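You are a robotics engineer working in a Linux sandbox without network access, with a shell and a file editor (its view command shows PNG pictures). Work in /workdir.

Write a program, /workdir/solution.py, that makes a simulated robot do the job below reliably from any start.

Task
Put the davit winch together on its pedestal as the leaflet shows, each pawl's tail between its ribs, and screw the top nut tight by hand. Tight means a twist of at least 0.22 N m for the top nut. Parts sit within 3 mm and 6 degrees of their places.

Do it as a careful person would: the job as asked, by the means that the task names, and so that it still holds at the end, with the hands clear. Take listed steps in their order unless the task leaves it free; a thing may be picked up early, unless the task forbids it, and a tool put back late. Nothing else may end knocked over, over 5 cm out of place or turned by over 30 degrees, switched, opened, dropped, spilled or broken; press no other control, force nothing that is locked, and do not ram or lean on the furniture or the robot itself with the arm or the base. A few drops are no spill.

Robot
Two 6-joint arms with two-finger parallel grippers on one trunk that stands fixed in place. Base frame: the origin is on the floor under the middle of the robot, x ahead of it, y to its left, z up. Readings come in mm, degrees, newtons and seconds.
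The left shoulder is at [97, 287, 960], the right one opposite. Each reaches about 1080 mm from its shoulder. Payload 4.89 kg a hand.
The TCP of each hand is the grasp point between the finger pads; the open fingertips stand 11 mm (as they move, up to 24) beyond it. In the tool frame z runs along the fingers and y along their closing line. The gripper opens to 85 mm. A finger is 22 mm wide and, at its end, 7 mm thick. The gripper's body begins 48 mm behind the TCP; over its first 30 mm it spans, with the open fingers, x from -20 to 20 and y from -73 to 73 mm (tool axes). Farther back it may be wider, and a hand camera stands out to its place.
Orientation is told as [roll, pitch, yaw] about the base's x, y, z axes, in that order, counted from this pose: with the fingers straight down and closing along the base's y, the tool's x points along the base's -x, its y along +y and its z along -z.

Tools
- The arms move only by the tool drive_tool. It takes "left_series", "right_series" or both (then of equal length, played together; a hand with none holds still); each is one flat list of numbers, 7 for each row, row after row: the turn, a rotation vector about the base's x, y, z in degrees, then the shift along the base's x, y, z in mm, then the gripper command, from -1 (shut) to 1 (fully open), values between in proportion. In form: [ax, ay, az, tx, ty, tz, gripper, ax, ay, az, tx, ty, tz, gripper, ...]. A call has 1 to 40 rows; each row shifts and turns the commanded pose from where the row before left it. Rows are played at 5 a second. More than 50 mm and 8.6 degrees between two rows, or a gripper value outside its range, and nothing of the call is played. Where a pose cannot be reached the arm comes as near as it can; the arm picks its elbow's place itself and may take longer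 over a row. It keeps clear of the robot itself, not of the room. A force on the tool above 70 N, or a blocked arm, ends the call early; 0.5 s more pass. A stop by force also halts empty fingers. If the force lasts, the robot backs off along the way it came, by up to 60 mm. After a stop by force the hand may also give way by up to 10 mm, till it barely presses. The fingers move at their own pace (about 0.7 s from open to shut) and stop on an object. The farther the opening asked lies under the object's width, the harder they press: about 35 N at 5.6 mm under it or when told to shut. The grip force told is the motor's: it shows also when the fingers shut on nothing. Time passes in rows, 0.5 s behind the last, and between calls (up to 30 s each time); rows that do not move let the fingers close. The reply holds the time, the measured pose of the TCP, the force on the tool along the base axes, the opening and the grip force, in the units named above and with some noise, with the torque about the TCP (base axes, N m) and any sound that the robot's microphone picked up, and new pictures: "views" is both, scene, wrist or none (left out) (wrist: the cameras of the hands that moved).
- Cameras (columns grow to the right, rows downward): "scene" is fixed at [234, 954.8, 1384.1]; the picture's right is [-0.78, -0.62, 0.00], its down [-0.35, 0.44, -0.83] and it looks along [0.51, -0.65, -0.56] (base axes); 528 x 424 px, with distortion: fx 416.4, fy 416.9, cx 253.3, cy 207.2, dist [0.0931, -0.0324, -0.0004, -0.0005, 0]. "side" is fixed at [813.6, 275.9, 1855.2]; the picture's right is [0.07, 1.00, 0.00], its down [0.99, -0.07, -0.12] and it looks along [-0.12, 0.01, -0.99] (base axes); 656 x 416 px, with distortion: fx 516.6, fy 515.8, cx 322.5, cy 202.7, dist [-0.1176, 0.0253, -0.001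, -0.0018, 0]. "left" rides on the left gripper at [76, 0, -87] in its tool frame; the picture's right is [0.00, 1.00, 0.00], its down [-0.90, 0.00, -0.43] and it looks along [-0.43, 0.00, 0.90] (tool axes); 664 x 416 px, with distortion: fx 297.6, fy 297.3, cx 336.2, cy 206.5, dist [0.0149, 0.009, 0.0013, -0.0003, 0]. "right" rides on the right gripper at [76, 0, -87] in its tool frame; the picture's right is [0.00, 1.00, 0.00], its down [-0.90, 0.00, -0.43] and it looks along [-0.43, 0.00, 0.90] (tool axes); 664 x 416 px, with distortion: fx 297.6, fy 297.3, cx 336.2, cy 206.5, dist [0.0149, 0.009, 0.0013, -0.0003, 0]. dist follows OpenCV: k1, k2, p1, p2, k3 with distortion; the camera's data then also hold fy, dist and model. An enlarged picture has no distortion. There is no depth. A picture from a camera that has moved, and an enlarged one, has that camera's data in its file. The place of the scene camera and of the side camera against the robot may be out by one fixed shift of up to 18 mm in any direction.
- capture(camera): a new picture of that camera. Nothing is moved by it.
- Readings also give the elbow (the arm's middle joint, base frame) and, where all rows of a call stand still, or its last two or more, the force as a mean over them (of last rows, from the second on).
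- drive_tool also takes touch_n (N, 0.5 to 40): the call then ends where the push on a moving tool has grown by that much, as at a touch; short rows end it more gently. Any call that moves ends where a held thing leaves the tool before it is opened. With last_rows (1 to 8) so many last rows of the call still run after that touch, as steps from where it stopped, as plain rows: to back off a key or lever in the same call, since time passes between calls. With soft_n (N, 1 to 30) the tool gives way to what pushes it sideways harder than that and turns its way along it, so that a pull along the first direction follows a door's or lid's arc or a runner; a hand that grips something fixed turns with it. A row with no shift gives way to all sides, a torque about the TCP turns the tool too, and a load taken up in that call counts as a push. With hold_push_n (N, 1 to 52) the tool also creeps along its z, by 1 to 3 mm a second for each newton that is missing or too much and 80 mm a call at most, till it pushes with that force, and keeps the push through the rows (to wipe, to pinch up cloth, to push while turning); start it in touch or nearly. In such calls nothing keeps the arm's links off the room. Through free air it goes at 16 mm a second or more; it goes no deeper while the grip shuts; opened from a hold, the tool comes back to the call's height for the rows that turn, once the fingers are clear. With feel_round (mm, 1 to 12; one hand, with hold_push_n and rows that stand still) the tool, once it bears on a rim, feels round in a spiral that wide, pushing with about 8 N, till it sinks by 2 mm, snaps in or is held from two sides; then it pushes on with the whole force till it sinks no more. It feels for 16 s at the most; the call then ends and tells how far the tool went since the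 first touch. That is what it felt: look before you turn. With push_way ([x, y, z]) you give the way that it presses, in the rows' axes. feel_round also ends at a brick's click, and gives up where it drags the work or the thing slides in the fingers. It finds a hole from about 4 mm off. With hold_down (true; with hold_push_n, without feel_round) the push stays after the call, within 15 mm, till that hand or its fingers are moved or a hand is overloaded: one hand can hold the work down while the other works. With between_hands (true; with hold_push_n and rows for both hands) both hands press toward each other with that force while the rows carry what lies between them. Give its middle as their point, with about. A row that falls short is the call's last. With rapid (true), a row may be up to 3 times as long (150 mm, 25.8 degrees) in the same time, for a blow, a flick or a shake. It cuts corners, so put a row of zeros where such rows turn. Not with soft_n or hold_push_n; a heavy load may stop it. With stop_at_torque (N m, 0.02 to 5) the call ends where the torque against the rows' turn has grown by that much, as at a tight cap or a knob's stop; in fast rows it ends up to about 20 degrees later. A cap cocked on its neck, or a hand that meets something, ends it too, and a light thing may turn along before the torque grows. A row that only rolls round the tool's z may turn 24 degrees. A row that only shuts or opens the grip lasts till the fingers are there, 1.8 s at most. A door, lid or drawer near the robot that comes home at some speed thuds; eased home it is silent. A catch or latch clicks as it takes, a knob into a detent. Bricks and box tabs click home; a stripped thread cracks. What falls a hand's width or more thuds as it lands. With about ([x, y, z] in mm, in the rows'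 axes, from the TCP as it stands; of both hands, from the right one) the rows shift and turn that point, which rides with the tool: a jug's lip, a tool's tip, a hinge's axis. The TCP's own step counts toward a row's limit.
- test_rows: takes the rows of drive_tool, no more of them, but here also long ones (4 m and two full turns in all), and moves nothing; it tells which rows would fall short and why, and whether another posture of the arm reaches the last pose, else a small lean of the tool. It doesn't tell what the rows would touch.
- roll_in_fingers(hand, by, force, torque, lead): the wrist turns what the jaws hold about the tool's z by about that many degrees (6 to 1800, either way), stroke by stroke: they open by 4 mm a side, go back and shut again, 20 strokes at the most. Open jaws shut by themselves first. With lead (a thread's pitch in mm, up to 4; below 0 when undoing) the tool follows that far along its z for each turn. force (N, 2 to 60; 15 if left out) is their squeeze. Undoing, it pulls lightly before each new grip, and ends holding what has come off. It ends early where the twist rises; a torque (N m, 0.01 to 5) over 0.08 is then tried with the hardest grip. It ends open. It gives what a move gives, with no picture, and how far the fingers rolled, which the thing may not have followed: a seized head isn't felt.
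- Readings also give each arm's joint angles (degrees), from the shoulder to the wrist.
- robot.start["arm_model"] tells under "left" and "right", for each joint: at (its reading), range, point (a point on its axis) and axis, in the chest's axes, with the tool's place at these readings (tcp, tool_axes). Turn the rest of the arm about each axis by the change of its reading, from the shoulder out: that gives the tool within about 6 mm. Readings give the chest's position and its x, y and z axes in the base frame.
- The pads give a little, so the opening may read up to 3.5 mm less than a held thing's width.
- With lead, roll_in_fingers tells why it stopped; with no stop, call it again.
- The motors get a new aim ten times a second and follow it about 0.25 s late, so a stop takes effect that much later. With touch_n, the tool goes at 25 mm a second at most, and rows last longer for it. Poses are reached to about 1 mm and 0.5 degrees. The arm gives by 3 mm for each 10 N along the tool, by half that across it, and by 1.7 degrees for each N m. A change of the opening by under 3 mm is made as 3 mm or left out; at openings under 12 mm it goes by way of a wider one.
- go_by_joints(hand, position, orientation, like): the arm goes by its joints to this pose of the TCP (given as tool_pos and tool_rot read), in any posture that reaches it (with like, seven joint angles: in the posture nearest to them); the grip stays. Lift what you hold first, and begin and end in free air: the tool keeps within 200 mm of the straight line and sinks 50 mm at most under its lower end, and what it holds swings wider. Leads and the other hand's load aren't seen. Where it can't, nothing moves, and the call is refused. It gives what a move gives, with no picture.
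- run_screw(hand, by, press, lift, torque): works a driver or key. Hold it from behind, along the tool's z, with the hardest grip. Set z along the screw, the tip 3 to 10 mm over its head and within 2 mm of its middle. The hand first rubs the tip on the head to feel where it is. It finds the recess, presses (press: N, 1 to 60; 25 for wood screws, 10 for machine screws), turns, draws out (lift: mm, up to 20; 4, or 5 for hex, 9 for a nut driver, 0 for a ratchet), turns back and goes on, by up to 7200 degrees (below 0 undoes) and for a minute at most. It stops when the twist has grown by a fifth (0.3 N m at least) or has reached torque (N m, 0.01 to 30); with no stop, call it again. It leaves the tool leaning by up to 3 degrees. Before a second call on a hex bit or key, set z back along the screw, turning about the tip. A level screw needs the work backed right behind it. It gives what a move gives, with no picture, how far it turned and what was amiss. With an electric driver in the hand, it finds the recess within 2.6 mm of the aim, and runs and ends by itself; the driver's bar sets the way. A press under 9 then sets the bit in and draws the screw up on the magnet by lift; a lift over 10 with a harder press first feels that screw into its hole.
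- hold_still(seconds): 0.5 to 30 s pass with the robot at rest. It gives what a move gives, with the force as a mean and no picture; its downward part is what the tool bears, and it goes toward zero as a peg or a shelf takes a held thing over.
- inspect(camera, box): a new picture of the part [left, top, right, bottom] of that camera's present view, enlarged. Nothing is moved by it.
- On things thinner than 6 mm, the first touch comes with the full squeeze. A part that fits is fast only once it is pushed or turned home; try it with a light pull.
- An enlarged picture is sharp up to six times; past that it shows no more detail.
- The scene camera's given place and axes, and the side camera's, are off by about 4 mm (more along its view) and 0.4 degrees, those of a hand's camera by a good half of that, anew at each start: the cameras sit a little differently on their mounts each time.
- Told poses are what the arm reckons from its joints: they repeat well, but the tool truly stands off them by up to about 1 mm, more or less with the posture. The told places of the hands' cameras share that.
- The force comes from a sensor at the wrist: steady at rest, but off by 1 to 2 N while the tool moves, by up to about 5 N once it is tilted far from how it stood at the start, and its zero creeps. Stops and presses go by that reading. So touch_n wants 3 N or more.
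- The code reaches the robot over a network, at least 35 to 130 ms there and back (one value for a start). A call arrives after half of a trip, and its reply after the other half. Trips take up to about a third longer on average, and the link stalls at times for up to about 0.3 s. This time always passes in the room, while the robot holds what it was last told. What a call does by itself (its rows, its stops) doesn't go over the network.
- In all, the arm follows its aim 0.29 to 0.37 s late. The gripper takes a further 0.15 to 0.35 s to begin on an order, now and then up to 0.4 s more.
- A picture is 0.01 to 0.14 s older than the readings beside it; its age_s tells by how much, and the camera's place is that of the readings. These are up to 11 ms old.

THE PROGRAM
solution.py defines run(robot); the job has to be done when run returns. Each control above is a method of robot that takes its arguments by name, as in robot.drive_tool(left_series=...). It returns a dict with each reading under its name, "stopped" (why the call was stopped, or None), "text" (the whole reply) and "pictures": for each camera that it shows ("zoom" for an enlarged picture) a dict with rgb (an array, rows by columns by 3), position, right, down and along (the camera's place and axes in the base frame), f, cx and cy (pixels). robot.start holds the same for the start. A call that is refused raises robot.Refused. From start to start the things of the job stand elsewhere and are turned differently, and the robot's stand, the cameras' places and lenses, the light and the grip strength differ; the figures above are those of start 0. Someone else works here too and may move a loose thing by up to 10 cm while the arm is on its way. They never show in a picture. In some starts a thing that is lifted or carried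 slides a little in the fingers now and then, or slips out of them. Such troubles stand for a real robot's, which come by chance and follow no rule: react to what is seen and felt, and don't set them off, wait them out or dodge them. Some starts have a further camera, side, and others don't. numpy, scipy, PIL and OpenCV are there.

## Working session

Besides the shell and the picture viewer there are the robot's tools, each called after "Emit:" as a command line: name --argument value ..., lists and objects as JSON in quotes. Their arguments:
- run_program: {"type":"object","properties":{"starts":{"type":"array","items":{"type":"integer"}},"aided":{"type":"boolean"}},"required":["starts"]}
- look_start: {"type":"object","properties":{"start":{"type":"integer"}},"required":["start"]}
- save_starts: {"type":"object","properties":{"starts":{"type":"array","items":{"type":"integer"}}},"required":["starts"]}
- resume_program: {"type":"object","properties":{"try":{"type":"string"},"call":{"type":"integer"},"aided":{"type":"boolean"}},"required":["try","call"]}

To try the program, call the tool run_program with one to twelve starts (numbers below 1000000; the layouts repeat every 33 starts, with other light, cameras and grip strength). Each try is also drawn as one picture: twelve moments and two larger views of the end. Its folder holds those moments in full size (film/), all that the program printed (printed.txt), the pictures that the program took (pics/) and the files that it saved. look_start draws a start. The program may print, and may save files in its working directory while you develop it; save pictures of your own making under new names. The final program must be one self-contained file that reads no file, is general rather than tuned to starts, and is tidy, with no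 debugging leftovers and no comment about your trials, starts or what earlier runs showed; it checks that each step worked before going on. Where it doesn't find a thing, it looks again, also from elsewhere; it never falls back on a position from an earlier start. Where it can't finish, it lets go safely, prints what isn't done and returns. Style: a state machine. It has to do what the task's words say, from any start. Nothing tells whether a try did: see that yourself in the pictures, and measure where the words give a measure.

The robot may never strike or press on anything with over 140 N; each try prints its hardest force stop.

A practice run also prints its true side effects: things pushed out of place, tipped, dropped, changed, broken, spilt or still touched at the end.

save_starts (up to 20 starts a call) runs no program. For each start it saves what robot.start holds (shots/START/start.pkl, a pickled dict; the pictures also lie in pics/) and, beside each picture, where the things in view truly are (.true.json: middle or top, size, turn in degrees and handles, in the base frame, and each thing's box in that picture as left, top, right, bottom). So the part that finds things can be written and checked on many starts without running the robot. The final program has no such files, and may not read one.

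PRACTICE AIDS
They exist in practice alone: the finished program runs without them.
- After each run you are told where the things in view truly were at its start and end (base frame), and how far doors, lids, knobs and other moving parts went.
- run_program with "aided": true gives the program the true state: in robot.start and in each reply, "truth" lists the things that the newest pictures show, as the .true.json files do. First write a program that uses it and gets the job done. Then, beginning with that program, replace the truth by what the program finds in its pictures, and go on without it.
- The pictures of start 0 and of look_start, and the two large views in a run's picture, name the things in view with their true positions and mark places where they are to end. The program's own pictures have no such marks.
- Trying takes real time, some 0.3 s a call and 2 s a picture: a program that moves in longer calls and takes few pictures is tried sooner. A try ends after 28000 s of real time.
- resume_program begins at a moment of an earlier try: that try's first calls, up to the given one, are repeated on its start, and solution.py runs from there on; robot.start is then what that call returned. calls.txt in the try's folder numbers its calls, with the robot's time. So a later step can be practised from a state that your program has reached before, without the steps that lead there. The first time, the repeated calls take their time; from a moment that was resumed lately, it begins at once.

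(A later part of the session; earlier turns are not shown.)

```bash
cd /workdir && cat src/a_geometry.py src/b_parts.py
```

```text
"""Put the davit winch together on its pedestal and screw the top nut tight.

The parts are found by matching their edges in the hand cameras' pictures. For each one a
hand, a grip and a lean are planned against a height map of the bench. The held part and the
pedestal are then measured in one picture, the part is lowered by touch, and a last picture
checks its seat. Lengths are in mm, angles in degrees, forces in newtons.
"""

import itertools
import math
from collections import Counter
from dataclasses import dataclass, field
from enum import Enum, auto
from functools import cached_property, lru_cache, reduce

import cv2
import numpy as np
from numpy.lib.stride_tricks import sliding_window_view
from scipy.optimize import least_squares
from scipy.spatial.transform import Rotation

# ------------------------------------------------------------------------------ geometry

UP = np.array([0.0, 0.0, 1.0])
FINGERS_DOWN = np.diag([-1.0, 1.0, -1.0])


def turn(vector):
    """The rotation matrix (or matrices) of a rotation vector in degrees."""
    return Rotation.from_rotvec(np.asarray(vector, float), degrees=True).as_matrix()


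def turn_vector(matrix):
    return Rotation.from_matrix(matrix).as_rotvec(degrees=True)


def about_z(angle):
    return turn(np.multiply.outer(angle, UP))


def about_y(angle):
    return turn(np.multiply.outer(angle, [0.0, 1.0, 0.0]))


def unit(v):
    v = np.asarray(v, float)
    return v / (np.linalg.norm(v, axis=-1, keepdims=True) + 1e-12)


def wrap(angle):
    return (angle + 180.0) % 360.0 - 180.0


def angle_between(directions, other):
    return np.degrees(np.arccos(np.clip(directions @ other, -1, 1)))


def shortest_turn(a, b):
    """The rotation vector that takes direction a to direction b."""
    axis = np.cross(a, b)
    return unit(axis) * math.degrees(math.atan2(np.linalg.norm(axis), np.dot(a, b)))


class Pose:
    """A rigid placement: the turn R, then the shift t."""

    def __init__(self, t=(0.0, 0.0, 0.0), R=None):
        self.t = np.array(t, float)
        self.R = np.eye(3) if R is None else np.array(R, float)

    def __matmul__(self, other):
        if isinstance(other, Pose):
            return Pose(self.R @ other.t + self.t, self.R @ other.R)
        return np.asarray(other, float) @ self.R.T + self.t

    def inverse(self):
        return Pose(-self.R.T @ self.t, self.R.T)

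    def shifted(self, by):
        return Pose(self.t + by, self.R)

    def raised(self, by):
        return self.shifted(UP * by)

    def turned(self, vector, about=None):
        """Turned about the outer frame's axes, round a point (its own origin if none)."""
        R, about = turn(vector), self.t if about is None else about
        return Pose(R @ (self.t - about) + about, R @ self.R)

    def nudged(self, step):
        return self.turned(step[3:]).shifted(step[:3])

    def minus(self, other):
        """The nudge that takes the other pose to this one."""
        return np.r_[self.t - other.t, turn_vector(self.R @ other.R.T)]

    def levelled(self):
        return self.turned(shortest_turn(self.R[:, 2], UP))

    @property
    def yaw(self):
        R = self.levelled().R
        return math.degrees(math.atan2(R[1, 0], R[0, 0]))

    @property
    def tilt(self):
        return float(np.linalg.norm(shortest_turn(self.R[:, 2], UP)))


def placed(x, y, z, yaw=0.0):
    return Pose((x, y, z), about_z(yaw))


def spread(shift, angle, axes=None):
    """A pose covariance from standard deviations along and about the given axes."""
    axes = np.kron(np.eye(2), np.eye(3) if axes is None else axes)
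    sigma = np.r_[np.broadcast_to(shift, 3), np.broadcast_to(angle, 3)]
    return axes @ np.diag(sigma ** 2.0) @ axes.T


class Shape:
    """A body as a camera sees it: sharp edges, round flanks, and solids that hide things.

    Each row of edge data holds a point, its tangent and the share of that edge that is
    really there: the circle through a gear's tips is an edge only along the teeth.
    """

    def __init__(self, spacing=1.5):
        self.spacing = spacing
        self.sharp = np.zeros((0, 7))
        self.flanks, self.tubes, self.boxes = [], [], []

    def _add(self, points, tangents, share=1.0):
        self.sharp = np.vstack([self.sharp, np.c_[points, tangents, np.full(len(points), share)]])
        return self

    def circle(self, radius, z, at=(0, 0), arc=(0, 360), share=1.0):
        span = math.radians(arc[1] - arc[0])
        n = max(int(span * radius / self.spacing), int(span * 3))
        a = math.radians(arc[0]) + span * (np.arange(n) + 0.5) / n
        c, s = np.cos(a), np.sin(a)
        return self._add(np.c_[at[0] + radius * c, at[1] + radius * s, np.full(n, z)],
                         np.c_[-s, c, np.zeros(n)], share)

    def line(self, *corners):
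        for a, b in zip(np.array(corners, float), np.array(corners[1:], float)):
            n = max(1, round(np.linalg.norm(b - a) / self.spacing))
            self._add(a + np.outer((np.arange(n) + 0.5) / n, b - a), np.tile(unit(b - a), (n, 1)))
        return self

    def rectangle(self, x0, x1, y0, y1, z):
        return self.line((x0, y0, z), (x1, y0, z), (x1, y1, z), (x0, y1, z), (x0, y0, z))

    def flank(self, radius, z0, z1, at=(0, 0)):
        self.flanks.append((*at, radius, z0, z1, self.spacing))
        return self

    def tube(self, inner, outer, z0, z1, at=(0, 0)):
        self.tubes.append((*at, inner, outer, z0, z1))
        return self

    def box(self, low, high):
        self.boxes.append((np.minimum(low, high), np.maximum(low, high)))
        return self

    def corners(self):
        """For each solid, points whose hull it fills."""
        return ([np.vstack([hoop(outer, z, 36) + (x, y, 0) for z in ends]) for x, y, _, outer, *ends in self.tubes]
                + [np.array(list(itertools.product(*zip(low, high))), float) for low, high in self.boxes])

    def edges(self, eye):
        """The data of all edges, with the flanks' outlines as seen from the eye."""
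        rows = [self.sharp]
        for x, y, radius, z0, z1, spacing in self.flanks:
            away = math.hypot(eye[0] - x, eye[1] - y)
            n = int((z1 - z0) * away / math.hypot(away, eye[2] - z1) / spacing) if away > radius else 0
            for side in (1, -1) if n else ():
                a = math.atan2(eye[1] - y, eye[0] - x) + side * math.acos(radius / away)
                row = np.tile([x + radius * math.cos(a), y + radius * math.sin(a), 0, *UP, 1], (n, 1))
                row[:, 2] = z0 + (z1 - z0) * (np.arange(n) + 0.5) / n
                rows.append(row)
        return np.vstack(rows)

    def hides(self, points, eye, grow):
        """Which points the solids, grown by a margin, hide from the eye."""
        hidden = np.zeros(len(points), bool)
        (px, py, pz), ray = points.T, (eye - points).T
        ray[np.abs(ray) < 1e-9] = 1e-9
        if self.tubes:
            x, y, inner, outer, z0, z1 = np.array(self.tubes).T[..., None]
            lo, hi = np.clip(np.sort([(z0 - grow - pz) / ray[2], (z1 + grow - pz) / ray[2]], axis=0), 0, 1)
            nearest = np.clip(((x - px) * ray[0] + (y - py) * ray[1]) / (ray[0] ** 2 + ray[1] ** 2), lo, hi)
            r = [np.hypot(px - x + s * ray[0], py - y + s * ray[1]) for s in (nearest, lo, hi)]
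            walled = (np.maximum(r[1], r[2]) > inner - grow) | (inner == 0)
            hidden |= ((hi > lo) & (r[0] < outer + grow) & walled).any(0)
        if self.boxes:
            enter, leave = 0.0, 1.0
            for (low, high), start, step in zip(np.array(self.boxes).T[..., None], points.T, ray):
                a, b = (low - grow - start) / step, (high + grow - start) / step
                enter, leave = np.maximum(enter, np.minimum(a, b)), np.minimum(leave, np.maximum(a, b))
            hidden |= (enter < leave).any(0)
        return hidden


def in_sight(points, eye, bodies, grow=-0.3):
    """Which points the eye sees past some placed shapes."""
    clear = np.ones(len(points), bool)
    for shape, pose in bodies:
        back = pose.inverse()
        clear &= ~shape.hides(back @ points, back @ eye, grow)
    return clear


def hoop(radius, z=0.0, count=24):
    return about_z(np.arange(count) * 360 / count)[:, :, 0] * radius + z * UP


# ------------------------------------------------------------- the winch, as the leaflet has it

FLANGE, COLUMN_TOP, DRUM_SEAT = 22.0, 138.0, 24.0
GEAR_PINS = ((0.0, 34.1), (0.0, -34.1))
PAWL_PINS = ((-38.1, -8.0), (38.1, 8.0))
BOARD, RAIL = 9.0, 16.0


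@dataclass(frozen=True, eq=False)
class Kind:
    """A sort of part. Its origin is on its axis, at the underside of what the fingers hold.

    One that isn't round is pinched only at the given yaws, and end to end if it has a length.
    """
    name: str
    shape: Shape
    radius: float
    bore: float
    height: float
    colour: str
    rests_at: float = BOARD
    grip_yaws: tuple = ()
    length: float = 0.0
    teeth: int = 0

    def phases(self, pose):
        """A pose at the turns about the axis that its teeth tell apart."""
        return [pose @ placed(0, 0, 0, 60 / self.teeth * k) for k in range(-3, 3)] if self.teeth else [pose]

    @property
    def width(self):
        return self.length or 2 * self.radius

    @property
    def middle(self):
        return np.array([self.width / 2 - self.radius, 0.0, 0.0])

    @cached_property
    def centre(self):
        return (self.hull.min(0) + self.hull.max(0)) / 2

    @cached_property
    def size(self):
        return float(np.linalg.norm(self.hull - self.centre, axis=1).max())

    @property
    def reversible(self):
        """Whether it is the same upside down."""
        return self.hull[:, 2].min() == 0

    @property
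    def rolls(self):
        """The turns about its x axis at which it can come to rest after a fall."""
        return (0, 90) if self.height > 10 else (0,) if self.reversible else (0, 180)

    @property
    def round(self):
        return not self.grip_yaws

    @property
    def body(self):
        return [(self.shape, Pose())]

    @cached_property
    def hull(self):
        return np.vstack(self.shape.corners())

    @cached_property
    def extent(self):
        return float(np.hypot(*self.hull.T[:2]).max())

    @property
    def footprint(self):
        return self.extent if self.round else self.radius

    @property
    def most_tilt(self):
        """How far it may be tipped by lying across a rail or a board's edge."""
        return min(40.0, math.degrees(math.atan2(RAIL, self.extent)))


def bored(bore, outer, height, chamfer=0.8, spacing=1.5):
    shape = Shape(spacing).tube(bore, outer, 0, height).circle(bore + chamfer, height).circle(bore, chamfer)
    return shape.circle(bore, height - chamfer) if chamfer else shape


def ring(name, outer, bore, height, colour, rests_at=BOARD):
    shape = bored(bore, outer, height, spacing=outer / 12).circle(outer, height).circle(outer, 0)
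    return Kind(name, shape.flank(outer, 0, height), outer, bore, height, colour, rests_at)


def toothed(name, tip, root, bore, height, chamfer, colour, rests_at=BOARD):
    shape = bored(bore, tip, height, chamfer, spacing=tip / 14)
    shape.circle(tip, height, share=0.3).circle(root, height, share=0.35).circle(tip, 0, share=0.3)
    return Kind(name, shape.flank(tip - 0.15, 0, height), tip, bore, height, colour, rests_at)


def gear():
    shape = bored(7.45, 15.4, 13, chamfer=0, spacing=0.7)
    tooth = ((13.2, -6.9), (15.4, -3.3), (15.4, 3.3), (13.2, 6.9), (13.2, 15.6))
    for start in np.arange(16) * 22.5:
        corners = np.array([about_z(start + angle)[:, 0] * radius for radius, angle in tooth])
        shape.line(*corners + 13 * UP).line(*corners[1:3])
    return Kind("gear", shape, 15.4, 7.45, 13, "brass", teeth=16)


def pawl():
    shape = bored(3.45, 6.8, 13, spacing=0.7).flank(6.8, 0, 13).box((6, -1.9, 0), (20.9, 1.9, 13))
    for z in (0, 13):
        shape.circle(6.8, z, arc=(22, 338)).line((6.3, 2.5, z), (20.9, 1.7, z), (20.9, -1.7, z), (6.3, -2.5, z))
    for y in (1.7, -1.7):
        shape.line((20.9, y, 0), (20.9, y, 13))
    return Kind("pawl", shape, 6.8, 3.45, 13, "steel", grip_yaws=(90, 270), length=27.7)


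def feeder_arm():
    shape = Shape(2.0).tube(14.95, 28, 0, 6).box((27, -8.8, 0), (51, 8.8, 6)).box((10, -3.9, 0), (16, 3.9, 6))
    shape.box((45.5, -8.8, -16.5), (51, 8.8, 0)).flank(28, 0, 6)
    shape.circle(15.75, 6, arc=(16, 344)).circle(14.95, 5.2, arc=(16, 344)).circle(14.95, 0.8, arc=(16, 344))
    shape.circle(28, 6, arc=(19, 341)).circle(28, 0, arc=(19, 341))
    shape.line((26.6, 8.8, 6), (51, 8.8, 6), (51, -8.8, 6), (26.6, -8.8, 6))
    shape.line((14.5, 3.9, 6), (10, 3.9, 6), (10, -3.9, 6), (14.5, -3.9, 6))
    shape.line((51, 8.8, 6), (51, 8.8, -16.5), (51, -8.8, -16.5), (51, -8.8, 6))
    yaws = tuple(end + yaw for end in (0, 180) for yaw in range(-36, 37, 12))
    return Kind("feeder arm", shape, 28, 14.95, 6, "steel", rests_at=29, grip_yaws=yaws)


def shaft():
    shape = Shape(1.0).tube(0, 12.5, 0, 13).tube(0, 11.5, 0, 14).tube(0, 7.45, -50, 0)
    shape.circle(11.5, 14).circle(12.5, 13).circle(12.5, 0).flank(12.5, 0, 13).flank(7.45, -20, 0)
    return Kind("shaft", shape, 12.5, 0, 14, "steel", rests_at=59)


def drum():
    shape = Shape(3.0).tube(20.45, 25, -49, 20).tube(20.45, 29, -49, 0).tube(51, 56, -72, -49)
    shape.tube(20.45, 50, -49, -44.5).tube(20.45, 41, -44.5, -40.5)
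    shape.circle(24, 21).circle(25, 20).circle(20.45, 21).circle(29, 0)
    shape.circle(56, -72, share=0.5).circle(56, -49).circle(54, -46).circle(20.45, -48).circle(29, -35)
    shape.flank(25, 0, 20).flank(29, -35, 0).flank(56, -72, -49)
    return Kind("drum", shape, 25, 20.45, 21, "steel", rests_at=BOARD + 72)


def pedestal():
    shape = Shape(4.0).box((-85, -80, 0), (85, 80, 12.8)).rectangle(-85, 85, -80, 80, 12.8)
    shape.rectangle(-82.55, -69.4, -45.4, 45.4, 12.8).tube(0, 56, 12.8, 20.4).circle(56, 20.4)
    shape.tube(0, 16.4, 20, 41.7).flank(14.5, 44, 120).tube(7.95, 14.5, 41.7, 136.8).tube(9, 13, 136, COLUMN_TOP)
    shape.spacing = 1.5
    shape.circle(16.4, 41.7).circle(14.5, 120, arc=(150, 210))
    for radius, z in ((14.5, 136.8), (13, COLUMN_TOP), (9, COLUMN_TOP), (7.95, COLUMN_TOP - 1)):
        shape.circle(radius, z, arc=(-140, 140))
    for side in (1, -1):
        shape.line((-11.9, side * 8.3, 120), (-11.9, side * 8.3, 136))
    for pins, radius, top in ((GEAR_PINS, 4, 40.7), (PAWL_PINS, 3, 37.7)):
        for at in pins:
            shape.tube(0, radius, 20, top - 1, at).tube(0, radius - 1, 20, top, at)
            shape.circle(radius - 1, top, at).circle(radius, top - 1, at).flank(radius, 23, top - 2, at)
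    for side, rib in itertools.product((1, -1), (32.8, 43.4)):
        x, y = side * (rib + np.array([-1.2, 1.2])), -side * np.array([2.1, 14.1])
        shape.box((x[0], y[0], 20), (x[1], y[1], 24.8)).rectangle(*x, *y, 24.8)
    return shape


def bench():
    """The two boards with their rails and stands, about the middle of the mat."""
    shape = Shape(5.0)
    for y in (-250, 250):
        shape.box((-140, y - 130, 0), (140, y + 130, BOARD)).rectangle(-140, 140, y - 130, y + 130, BOARD)
    for x, y, gap, half in ((-74.5, 328, 33.5, 42), (-89.5, 222, 25.5, 31), (85.5, 175, 33.5, 42),
                            (103.5, -155, 19.3, 24), (103.5, -235, 19.3, 24)):
        for rail in (x - gap, x + gap):
            shape.box((rail - 2.2, y - half, 0), (rail + 2.2, y + half, RAIL))
    return shape.tube(0, 24, 0, 29, (95.5, -335)).tube(0, 11.5, 0, 37, (-29.5, -350))


def leaflet():
    """A generous wedge round the leaflet, which leans back behind the mat."""
    shape = Shape()
    for step in range(14):
        shape.box((155 + 8 * step, -235, 0), (400, 235, 20 * step + 20))
    return shape


BUSH = ring("bush", 7, 4.45, 16, "white")
SPACER = ring("spacer", 19, 14.95, 16, "white")
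BEARING = ring("bearing", 20, 14.95, 20, "dark")
WASHER = ring("washer", 24, 14.95, 4, "red", RAIL)
STRIPPER = ring("stripper ring", 31, 25.5, 5, "brass", RAIL)
UPPER_JAW = ring("upper jaw", 42, 25.5, 7, "blue", RAIL)
LOWER_JAW = toothed("lower jaw", 42, 40.5, 25.5, 8, 0, "dark", RAIL)
NUT = toothed("top nut", 26.1, 24.6, 15, 16, 0, "dark")
GEAR, PAWL, FEEDER, SHAFT, DRUM = gear(), pawl(), feeder_arm(), shaft(), drum()
PEDESTAL, BENCH, LEAFLET = pedestal(), bench(), leaflet()


@dataclass(frozen=True, eq=False)
class Step:
    """A part's seat on the pedestal, and how far above it the part first meets what guides it.

    The guide is the pedestal itself, or else the seated part of the given kind.
    """
    kind: Kind
    seat: Pose
    travel: float
    guide: Kind = None
    thread: float = 0.0

    @property
    def play(self):
        """How well the part has to be centred: a gear has no chamfer to lead it in."""
        return 0.3 if self.kind is GEAR else 0.5

    @property
    def clear(self):
        """How high over its seat the part is free to move sideways."""
        return {DRUM: COLUMN_TOP - DRUM_SEAT, NUT: self.travel + SHAFT.height}.get(self.kind, self.travel)

    @property
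    def push(self):
        """The force that may be used where it binds; a thin ring would swing in the fingers."""
        return 30 if self.kind.height > 10 else 10

    @property
    def lift(self):
        """How high over its seat the part is brought in."""
        return max(self.clear + 20, COLUMN_TOP + 27 - self.seat.t[2])

    @property
    def mouth(self):
        """Points round the top of the guide, in the seat's frame."""
        radius = {SHAFT: 9.0, DRUM: 14.0, NUT: 11.5}.get(self.kind, self.kind.bore - 0.5)
        return hoop(radius, self.clear + self.kind.hull[:, 2].min() * self.kind.round)


def stacked(kind, z, meets, guide=None, yaw=0.0):
    return Step(kind, placed(0, 0, z, yaw), meets - z, guide)


STEPS = [
    *(Step(BUSH, placed(*at, FLANGE), 18.7) for at in GEAR_PINS),
    *(Step(GEAR, placed(*at, FLANGE), 16.0) for at in GEAR_PINS),
    *(Step(PAWL, placed(*at, FLANGE, yaw), 15.7) for at, yaw in zip(PAWL_PINS, (90, -90))),
    stacked(WASHER, 42, COLUMN_TOP),
    stacked(BEARING, 46, COLUMN_TOP),
    stacked(SPACER, 66, COLUMN_TOP),
    stacked(BEARING, 82, COLUMN_TOP),
    stacked(DRUM, DRUM_SEAT + 72, 152),
    stacked(LOWER_JAW, 96, 117, DRUM),
    stacked(STRIPPER, 104, 117, DRUM),
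    stacked(UPPER_JAW, 109, 117, DRUM),
    stacked(WASHER, 117, COLUMN_TOP),
    stacked(FEEDER, 121, COLUMN_TOP, yaw=180),
    stacked(SHAFT, COLUMN_TOP, COLUMN_TOP + 50),
    Step(NUT, placed(0, 0, 127), 11, thread=5),
]
```

```bash
cd /workdir && cat src/c_vision.py src/d_robot.py
```

```text
# -------------------------------------------------------------------------------- vision


# The parts' colours as tints against the picture's brightness, and how far these scatter.
COLOURS = {
    "white": ((0.05, 0.01, 0.55), (0.20, 0.08, 0.30)),
    "steel": ((0.05, 0.04, -0.45), (0.22, 0.08, 0.35)),
    "dark": ((-0.03, 0.0, -0.80), (0.22, 0.08, 0.30)),
    "brass": ((1.15, 0.33, -0.55), (0.30, 0.10, 0.60)),
    "red": ((1.25, -0.23, -0.15), (0.35, 0.12, 0.50)),
    "blue": ((-0.98, 0.05, -0.25), (0.30, 0.12, 0.50)),
}


@dataclass
class Fit:
    """A measured pose, its covariance, and the share of the expected edges that were seen."""
    pose: Pose
    cov: np.ndarray
    support: float = 0.0

    def loosened(self, shift, angle, axes=None):
        return Fit(self.pose, self.cov + spread(shift, angle, axes), self.support)

    def seen_from(self, frame):
        """The same fit, told in another frame."""
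        both = np.kron(np.eye(2), frame.R)
        return Fit(frame.inverse() @ self.pose, both.T @ self.cov @ both, self.support)

    def disagreement(self, other):
        """How many standard deviations lie between two fits."""
        gap = other.pose.minus(self.pose)
        return math.sqrt(gap @ np.linalg.solve(self.cov + other.cov, gap))

    def fused(self, other):
        gain = self.cov @ np.linalg.inv(self.cov + other.cov)
        return Fit(self.pose.nudged(gain @ other.pose.minus(self.pose)), self.cov - gain @ self.cov, other.support)


def tilted(pose, pivot, most, step=8.0):
    """A pose tipped every way, by up to an angle, about one of its points."""
    angles = [(0.0, 0.0)] + [(angle, way) for angle in np.arange(step, most + 1, step)
                             for way in np.linspace(0, 360, int(2 * math.pi * angle / step), endpoint=False)]
    return [pose.turned(pose.R @ about_z(way) @ (angle, 0, 0), pose @ pivot) for angle, way in angles]


def tint(rgb):
    """Colour as logarithms: red over blue, green over the two others, and brightness."""
    red, green, blue = np.moveaxis(np.log(np.asarray(rgb, np.float32) + 8), -1, 0)
    return np.stack([red - blue, green - (red + blue) / 2, (red + green + blue) / 3], -1)


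def annulus(inner, outer):
    """A kernel that averages over a ring, with radii in cells."""
    n = math.ceil(outer)
    radius = np.hypot(*np.mgrid[-n:n + 1, -n:n + 1])
    kernel = np.clip(outer + 0.5 - radius, 0, 1) * np.clip(radius - inner + 0.5, 0, 1)
    return (kernel / kernel.sum()).astype(np.float32)


def rim_match(field_, radius):
    """How well a circle, with a radius in cells, agrees with a grain field at each place."""
    weight = annulus(radius - 0.5, radius + 0.5)
    n = len(weight) // 2
    angle = 2 * np.arctan2(*np.mgrid[-n:n + 1, -n:n + 1])
    return sum(cv2.filter2D(field_[..., k], -1, weight * wave(angle)) for k, wave in enumerate((np.cos, np.sin)))


def peaks(score, gap, count, least):
    """Indices of the highest values of a map, some cells apart."""
    score, found = score.copy(), []
    while len(found) < count and score.max() > least:
        at = np.unravel_index(score.argmax(), score.shape)
        found.append(at)
        score[..., max(at[-2] - gap, 0):at[-2] + gap + 1, max(at[-1] - gap, 0):at[-1] + gap + 1] = least
    return found


def pedestal_guesses(views):
    """Points under a bronze disc on a blue plate, on which the views agree best."""
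    cell = 8.0
    grid = np.stack(np.meshgrid(np.arange(540, 1000, 15.0), np.arange(150, 1250, cell),
                                np.arange(-1000, 1000, cell), indexing="ij"), -1)[..., [1, 2, 0]]
    score = np.zeros(grid.shape[:3])
    for view, level in itertools.product(views, range(len(grid))):
        uv = view.project(grid[level] + 16 * UP)
        warmth = tint(view.sample(uv))[..., 0] * view.inside(uv)
        bronze = cv2.filter2D(np.clip((warmth - 0.6) / 0.25, 0, 1), -1, annulus(0, 50 / cell))
        blue = cv2.filter2D(np.clip((-warmth - 0.2) / 0.2, 0, 1), -1, annulus(62 / cell, 80 / cell))
        score[level] += np.sqrt(np.maximum(bronze * blue, 0))
    return [grid[at] for at in peaks(score, 10, 3, 0.2)]


def grain(image, sigma=0.9, floor=3.0):
    """Edge direction at each pixel as a doubled angle; its size nears 1 at clear edges."""
    smooth = cv2.GaussianBlur(image, (0, 0), sigma)
    gx = cv2.Sobel(smooth, cv2.CV_32F, 1, 0) * (sigma / 8)
    gy = cv2.Sobel(smooth, cv2.CV_32F, 0, 1) * (sigma / 8)
    xx, yy, xy = (gx * gx).sum(2), (gy * gy).sum(2), (gx * gy).sum(2)
    field_ = np.dstack([xx - yy, 2 * xy]) / (xx + yy + floor ** 2)[..., None]
    return cv2.GaussianBlur(field_, (0, 0), 0.8)


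def doubled(normals):
    return np.c_[normals[:, 0] ** 2 - normals[:, 1] ** 2, 2 * normals[:, 0] * normals[:, 1]]


class View:
    """One picture, the camera's pose, and the bodies that may stand in its way."""

    def __init__(self, picture, pose=None, screens=()):
        axes = np.array([picture["right"], picture["down"], picture["along"]]).T
        self.pose = pose or Pose(picture["position"], Rotation.from_matrix(axes).as_matrix())
        self.focal = np.array([picture["f"], picture.get("fy", picture["f"])])
        self.centre = np.array([picture["cx"], picture["cy"]])
        self.dist = np.array(picture.get("dist", np.zeros(5)), float)
        self.image = picture["rgb"].astype(np.float32)
        self.smooth = cv2.GaussianBlur(self.image, (0, 0), 0.9)
        self.size = np.array(self.image.shape[1::-1])
        self.screens = list(screens)
        self.brightness = np.median(tint(self.image[::4, ::4])[..., 2])
        self.noise = np.median(np.linalg.norm(self.smooth[2::4] - self.smooth[:-2:4], axis=2))
        self._grains = {}

    def project(self, points):
        local = (points - self.pose.t) @ self.pose.R
        uv = local[..., :2] / np.maximum(local[..., 2:], 1.0)
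        if self.dist.any():
            r2 = np.minimum((uv * uv).sum(-1, keepdims=True), 2.0)
            uv = uv * (1 + r2 * (self.dist[0] + r2 * self.dist[1]))
        return uv * self.focal + self.centre

    def pixel_size(self, point):
        return float((point - self.pose.t) @ self.pose.R[:, 2]) / self.focal[0]

    def inside(self, uv, border=0):
        return ((uv >= border) & (uv <= self.size - 1 - border)).all(-1)

    def sample(self, uv):
        uv = np.asarray(uv, np.float32)
        return cv2.remap(self.smooth, uv[..., 0], uv[..., 1], cv2.INTER_LINEAR,
                         borderMode=cv2.BORDER_REPLICATE)

    def likeness(self, rgb, colour):
        """How well pixels match a colour, from 0 to 1."""
        typical, scatter = COLOURS[colour]
        return np.exp(-0.5 * (((tint(rgb) - (0, 0, self.brightness) - typical) / scatter) ** 2).sum(-1))

    def shows(self, points, others=()):
        """Which points lie in the picture, clear of the screens and of the other bodies."""
        return self.inside(self.project(points), 3) & in_sight(points, self.pose.t, [*self.screens, *others], 1.0)

    def visible(self, body, pose, others=(), most=1500):
        """The visible edge data of a body (a list of placed shapes), in the body's frame."""
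        eye = pose.inverse() @ self.pose.t
        found = [(where, shape.edges(where.inverse() @ eye)) for shape, where in body]
        edges = np.vstack([np.c_[where @ e[:, :3], e[:, 3:6] @ where.R.T, e[:, 6]] for where, e in found])
        edges = edges[self.inside(self.project(pose @ edges[:, :3]), 3)]
        edges = edges[::1 + len(edges) // most]
        edges = edges[self.shows(pose @ edges[:, :3], others)]
        return edges[in_sight(edges[:, :3], eye, body, -0.3)]

    def trace(self, edges, pose):
        """The pixels of edge points, and the edges' normals there."""
        uv = self.project(pose @ edges[:, :3])
        along = unit(self.project(pose @ (edges[:, :3] + 0.1 * edges[:, 3:6])) - uv)
        return uv, np.c_[-along[:, 1], along[:, 0]]

    def scan(self, body, pose, reach, others=(), span=60):
        """Slide a body across the picture, shrunk till it spans so many pixels; its best score and pose."""
        edges = self.visible(body, pose, others, 350)
        if len(edges) < 15:
            return -1.0, pose
        uv, normals = self.trace(edges, pose)
        pixel = self.pixel_size(pose @ edges[:, :3].mean(0))
        step = int(np.clip(round(np.ptp(uv, axis=0).max() / span), 1, 6))
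        n = min(int(reach / pixel / step) + 1, 100)
        if step not in self._grains:
            whole = self.image[:self.size[1] // step * step, :self.size[0] // step * step]
            small = cv2.resize(whole, None, fx=1 / step, fy=1 / step, interpolation=cv2.INTER_AREA)
            self._grains[step] = np.pad(grain(small), ((102, 102), (102, 102), (0, 0)))
        corner = np.rint((uv + 0.5) / step - 0.5).astype(int) + 102 - n
        windows = sliding_window_view(self._grains[step], (2 * n + 1, 2 * n + 1), (0, 1))
        weights = (doubled(normals) * edges[:, 6:] / edges[:, 6].sum()).astype(np.float32)
        score = np.tensordot(weights, windows[corner[:, 1], corner[:, 0]], 2)
        _, best, _, (u, v) = cv2.minMaxLoc(score)
        return best, pose.shifted(self.pose.R[:, :2] @ (np.array([u - n, v - n]) * step * pixel))

    def nearest_edges(self, uv, normals, reach):
        """Offsets along the normals to the likeliest edge within reach, NaN where there is none."""
        s = np.arange(-round(reach) - 2, round(reach) + 2.01, 0.5)
        at = uv[:, None] + s[None, :, None] * normals[:, None]
        along = 1.5 * normals[:, None, ::-1] * (1, -1)
        before, after = self.sample(at - along), self.sample(at + along)
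        profile = (before + self.sample(at) + after) / 3
        slope, s = np.linalg.norm(profile[:, 4:] - profile[:, :-4], axis=2), s[2:-2]
        left, here, right = slope[:, :-2], slope[:, 1:-1], slope[:, 2:]
        least = np.maximum(np.clip(2 * self.noise, 3, 6), 1.2 * np.linalg.norm(after - before, axis=2)[:, 3:-3])
        merit = np.where((here >= left) & (here > right) & (here > least),
                         np.sqrt(here) * np.exp(-1.5 * (s[1:-1] / reach) ** 2), 0)
        at = np.arange(len(uv)), merit.argmax(1)
        fine = 0.25 * (left[at] - right[at]) / np.minimum(left[at] - 2 * here[at] + right[at], -1e-6)
        return np.where(merit[at] > 0, s[1:-1][at[1]] + fine, np.nan)

    def refine(self, body, start, prior, others=(), widest=10.0):
        """Pull a body's edges onto the picture's, weighed against the prior fit."""
        pose, stiffness = start, np.linalg.inv(prior.cov)
        # The models are good to about 0.15 mm, which in a close picture is more than a pixel.
        scatter = math.hypot(1.0, 0.15 / self.pixel_size(start.t))
        for reach in scatter * np.geomspace(widest / scatter ** 0.5, 2, 6 if widest > 4 else 3):
            edges = self.visible(body, pose, others)
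            if len(edges) < 15:
                return Fit(prior.pose, prior.cov)
            uv, normals = self.trace(edges, pose)
            offset = self.nearest_edges(uv, normals, reach)
            seen, expected = np.isfinite(offset), edges[:, 6].sum()
            goal, normals, edges = (uv + offset[:, None] * normals)[seen], normals[seen], edges[seen]
            for _ in range(3):
                world = pose @ edges[:, :3]
                local = (world - self.pose.t) @ self.pose.R
                miss = ((self.project(world) - goal) * normals).sum(1)
                pull = np.c_[normals, -(normals * local[:, :2]).sum(1) / local[:, 2]]
                pull = (pull * self.focal[0] / local[:, 2:]) @ self.pose.R.T
                jacobian = np.c_[pull, np.cross(world - pose.t, pull) * math.pi / 180]
                # Neighbouring edge points err together, so they count as some forty readings.
                weight = min(1.0, 40 / expected) / (0.6 * scatter) ** 2 / (1 + (miss / max(reach / 3, 0.8 * scatter)) ** 2) ** 2
                information = jacobian.T @ (jacobian * weight[:, None]) + stiffness
                force = jacobian.T @ (weight * miss) + stiffness @ pose.minus(prior.pose)
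                pose = pose.nudged(-np.linalg.solve(information, force))
        return Fit(pose, np.linalg.inv(information), np.exp(-0.5 * (miss / scatter) ** 2).sum() / expected)

    def fits(self, body, prior, reach, guesses=(), others=(), span=60):
        """Fits of a body within reach of the prior pose or of other guesses at it, the best first."""
        scans = [self.scan(body, guess, reach, others, span) for guess in [prior.pose, *guesses]]
        starts = [scans[0][1]]
        for _, pose in sorted(scans[1:], key=lambda scan: -scan[0]):
            if len(starts) < 6 and all(np.linalg.norm(pose.minus(s)) > 10 for s in starts[1:]):
                starts.append(pose)
        fits = [self.refine(body, self.refine(body, start, prior, others).pose, prior, others, 4) for start in starts]
        return sorted(fits, key=lambda fit: -fit.support)

    def locate(self, *arguments, **options):
        return self.fits(*arguments, **options)[0]

    def doubted(self, fit, size):
        """A fit with the doubt added that lies in the camera's pose and in a body's apparent size."""
        sight = fit.pose.t - self.pose.t
        along = np.r_[sight * 0.05 / size, 0, 0, 0]
        return Fit(fit.pose, fit.cov + np.outer(along, along), fit.support).loosened(0.25, 0.4)


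# --------------------------------------------------------------------- hands and their arms

FULL_OPENING = 85.2
PAD_HALF_WIDTH = 11.0


def fingertip(opening):
    """How far the fingertips stand beyond the TCP; they swing on 57.5 mm links."""
    return math.sqrt(57.5 ** 2 - (opening / 2 - 5.5) ** 2) - 33.0


@lru_cache(maxsize=None)
def finger_shape(opening):
    """The fingers, their linkage and the palm as boxes in the tool frame."""
    shape, half, tip = Shape(), opening / 2, fingertip(opening)
    elbow = np.array([58 + opening / 15, -64 - opening / 3.6])
    for side in (1, -1):
        def box(x, y0, y1, z0, z1):
            shape.box((-x, side * y0, z0), (x, side * y1, z1))
        box(PAD_HALF_WIDTH, half, half + 7.5, tip - 38, tip)
        box(10, half + 7, half + 14, tip - 44, tip - 6)
        box(15, half + 1, half + 31, tip - 54, tip - 38)
        box(14, 30, elbow[0] + 6, -95, elbow[1] + 12)
        for x, a, b in ((19.5, (13, -77), (half + 7.5, tip - 44)), (14, elbow, (half + 25, tip - 48))):
            for y, z in np.linspace(a, b, 6)[:-1]:
                box(x, y - 6.5, y + 6.5, z - 6.5, z + 6.5)
    return shape.box((-15, -25, -100), (15, 25, -49)).box((-15, -41, -100), (15, 41, -62))


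def cladding(boxes, gap):
    """Points all over the faces of some boxes."""
    points = []
    for low, high in boxes:
        grid = np.stack(np.meshgrid(*(np.linspace(a, b, int((b - a) / gap) + 2)
                                      for a, b in zip(low, high))), -1).reshape(-1, 3)
        points.append(grid[((grid == low) | (grid == high)).any(1)])
    return np.vstack(points).astype(np.float32)


@lru_cache(maxsize=None)
def hand_points(opening):
    """Points on the pads, and points on the rest of the hand with its camera, in the tool frame."""
    boxes = finger_shape(opening).boxes + (
        Shape().box((-38, -38, -200), (38, 38, -100)).box((-56, -16, -122), (-30, 16, -82))
        .box((63, -13, -116), (97, 13, -81)).box((38, -6, -128), (70, 6, -100))).boxes
    front = fingertip(opening) - 10
    return (cladding([box for box in boxes if box[1][2] > front], 5.5),
            cladding([box for box in boxes if box[1][2] <= front], 14.0))


def hand_turn(yaw, lean):
    """The tool's axes for a lean about its closing line; a positive one puts the camera on top."""
    return about_z(yaw) @ about_y(lean) @ FINGERS_DOWN


def turn_between(a, b):
    """The angle between orientations, for any number of them at once."""
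    return np.degrees(np.arccos(np.clip(((a * b).sum((-1, -2)) - 1) / 2, -1, 1)))


class Trouble(Exception):
    """A step that didn't work; the state machine decides what follows."""


class Arm:
    """One arm with its hand and camera: what it can reach, its moves and its pictures."""

    def __init__(self, robot, name):
        self.robot, self.name, self.reply = robot, name, robot.start
        self.opening, self.calibrated = FULL_OPENING, False
        picture = robot.start["pictures"][name]
        self.lens = View(picture)
        self.mount = self.tool.inverse() @ self.lens.pose
        self.side = 1 if name == "left" else -1
        model = robot.start["arm_model"][name]
        chest = Pose(robot.start["chest position"], np.array(robot.start["chest axes"]).T)
        base, shoulder, _, elbow, wrist, knuckle, _ = chest @ np.array(model["point"])
        tcp, across = chest @ model["tcp"], chest.R @ model["axis"][1]
        roll_axis = chest.R @ model["axis"][5]

        def in_plane(v):
            return float(np.linalg.norm(v - (v @ across) * across))
        self.base = np.r_[base[:2], shoulder[2]]
        self.links = in_plane(elbow - shoulder), in_plane(wrist - elbow)
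        self.sideways = float((tcp - base) @ across)
        self.wrist_offset = abs((tcp - knuckle) @ roll_axis)
        self.tool_length = abs((tcp - knuckle) @ self.tool.R[:, 2])

    def reading(self, key):
        return self.reply[f"{self.name}_{key}"]

    @property
    def tool(self):
        R = Rotation.from_euler("xyz", self.reading("tool_rot"), degrees=True).as_matrix()
        return Pose(self.reading("tool_pos"), R @ FINGERS_DOWN)

    @property
    def width(self):
        return self.reading("gripper_width")

    def posture(self, t, R):
        """For tool poses: the arm's spare reach, the wrist's roll, and points along its links."""
        forward = R[..., 2]
        centre = t - self.tool_length * forward
        flat = centre - self.base
        radius = np.hypot(flat[..., 0], flat[..., 1])
        swing = np.arctan2(flat[..., 1], flat[..., 0]) - np.arcsin(np.clip(self.sideways / radius, -1, 1))
        across = np.stack([-np.sin(swing), np.cos(swing), 0 * swing], -1)
        outward = unit(np.cross(forward, across))
        knuckle = centre - self.wrist_offset * outward
        wrist = knuckle - self.sideways * across
        stretch = np.linalg.norm(wrist - self.base, axis=-1)
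        spare = np.minimum(sum(self.links) - stretch, stretch - 230)
        spare = np.where(np.abs((forward * across).sum(-1)) > 0.85, -100.0, spare)
        roll = np.degrees(np.arctan2((R[..., 1] * outward).sum(-1), -(R[..., 0] * outward).sum(-1)))
        forearm = wrist + 0.15 * (self.base - wrist)
        return spare, roll, np.stack([centre, knuckle, (knuckle + wrist) / 2, wrist, forearm], -2)

    def reaches(self, t, R, spare_reach=8.0, spare_roll=10.0):
        spare, roll, _ = self.posture(t, R)
        return (spare > spare_reach) & (np.abs(roll) < 175 - spare_roll)

    def effort(self, start, t, R):
        """The turn that it takes to get from one pose to others, within the wrist's range."""
        roll = self.posture(t, R)[1] - self.posture(start.t, start.R)[1]
        return np.hypot(roll, angle_between(R[..., 2], start.R[:, 2]))

    def swing(self, a, b):
        """Poses along a straight move, turning the way round that the wrist's range allows."""
        def split(pose):
            lean = shortest_turn(-UP, pose.R[:, 2])
            upright = turn(-lean) @ pose.R @ FINGERS_DOWN
            yaw = math.degrees(math.atan2(upright[1, 0], upright[0, 0]))
            towards = math.degrees(math.atan2(*(pose.t - self.base)[1::-1]))
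            expected = towards - float(self.posture(pose.t, pose.R)[1])
            return np.r_[pose.t, lean, expected + wrap(yaw - expected)]
        a, b = split(a), split(b)
        change = b - a
        rows = max(np.linalg.norm(change[:3]) / 35, (np.linalg.norm(change[3:6]) + abs(change[6])) / 8)
        return [Pose(s[:3], turn(s[3:6]) @ about_z(s[6]) @ FINGERS_DOWN)
                for s in np.linspace(a, b, int(rows) + 2)]

    def drive(self, poses, **options):
        """Play the poses as rows; the reason for an early end, or None."""
        rows, grip = [], self.opening / FULL_OPENING * 2 - 1
        for before, after in zip([self.tool, *poses], poses):
            step = after.minus(before)
            rows.append([*step[3:], *step[:3], grip])
        return self.play(rows, **options)

    def play(self, rows, **options):
        for first in range(0, len(rows), 40):
            series = [round(float(value), 4) for row in rows[first:first + 40] for value in row]
            self.reply = self.robot.drive_tool(**{f"{self.name}_series": series}, **options)
            if self.reply["stopped"]:
                return self.reply["stopped"]
        return None

    def rows(self, legs):
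        """Poses row by row along straight legs, each a goal and a speed."""
        poses = [self.tool]
        for goal, speed in legs:
            start, change = poses[-1], goal.minus(poses[-1])
            rows = int(max(np.linalg.norm(change[:3]) * 5 / speed, np.linalg.norm(change[3:]) / 8.4)) + 1
            poses += [start.nudged(change * (k + 1) / rows) for k in range(rows)]
        return poses[1:]

    def move(self, *goals, speed=225):
        """Go through the goals in straight lines and come to rest at the last."""
        stopped = self.drive(self.rows((goal, speed) for goal in goals) + [goals[-1]])
        if stopped:
            raise Trouble(f"the {self.name} arm was stopped: {stopped}")

    def settle(self, goal, within, point=(0, 0, 0)):
        """Bring a point of the tool to where a goal near by has it.

        The arm ends each move a random fraction of a millimetre off and ignores smaller steps,
        so it hops up and down again until the readings are close enough.
        """
        for attempt in range(16):
            miss, aim = goal @ point - self.tool @ point, goal
            if turn_between(goal.R, self.tool.R) < 0.5:
                if math.hypot(*miss[:2]) < within + 0.015 * attempt and abs(miss[2]) < 1:
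                    return
                aim = self.tool.shifted(miss * (0.6 if attempt else 1))
            self.move(*([aim.raised(4)] if miss[2] > -3 else []), aim, speed=80)

    def creep(self, *legs, touch=5.0):
        """Go along some legs until the tool touches something; True if it did."""
        return bool(self.drive(self.rows(legs), touch_n=touch))

    def set_opening(self, opening):
        if opening != self.opening:
            self.opening = opening
            self.drive([self.tool] * 3)

    def photograph(self, points, screens=()):
        """An enlarged picture that just takes in the given points."""
        camera = self.tool @ self.mount
        self.lens.pose = camera
        uv = self.lens.project(np.asarray(points, float))
        middle, size = (uv.min(0) + uv.max(0)) / 2, self.lens.size
        half = size / 2 * np.clip((np.ptp(uv, axis=0) / size).max(), 1 / 6, 1)
        middle = np.clip(middle, half, size - half)
        box = np.rint(np.r_[middle - half, middle + half]).astype(int).tolist()
        picture = self.robot.inspect(camera=self.name, box=box)["pictures"]["zoom"]
        view = View(picture, camera, [(finger_shape(round(self.width)), self.tool), *screens])
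        view.tool, view.hand = self.tool, self.name
        return view
```

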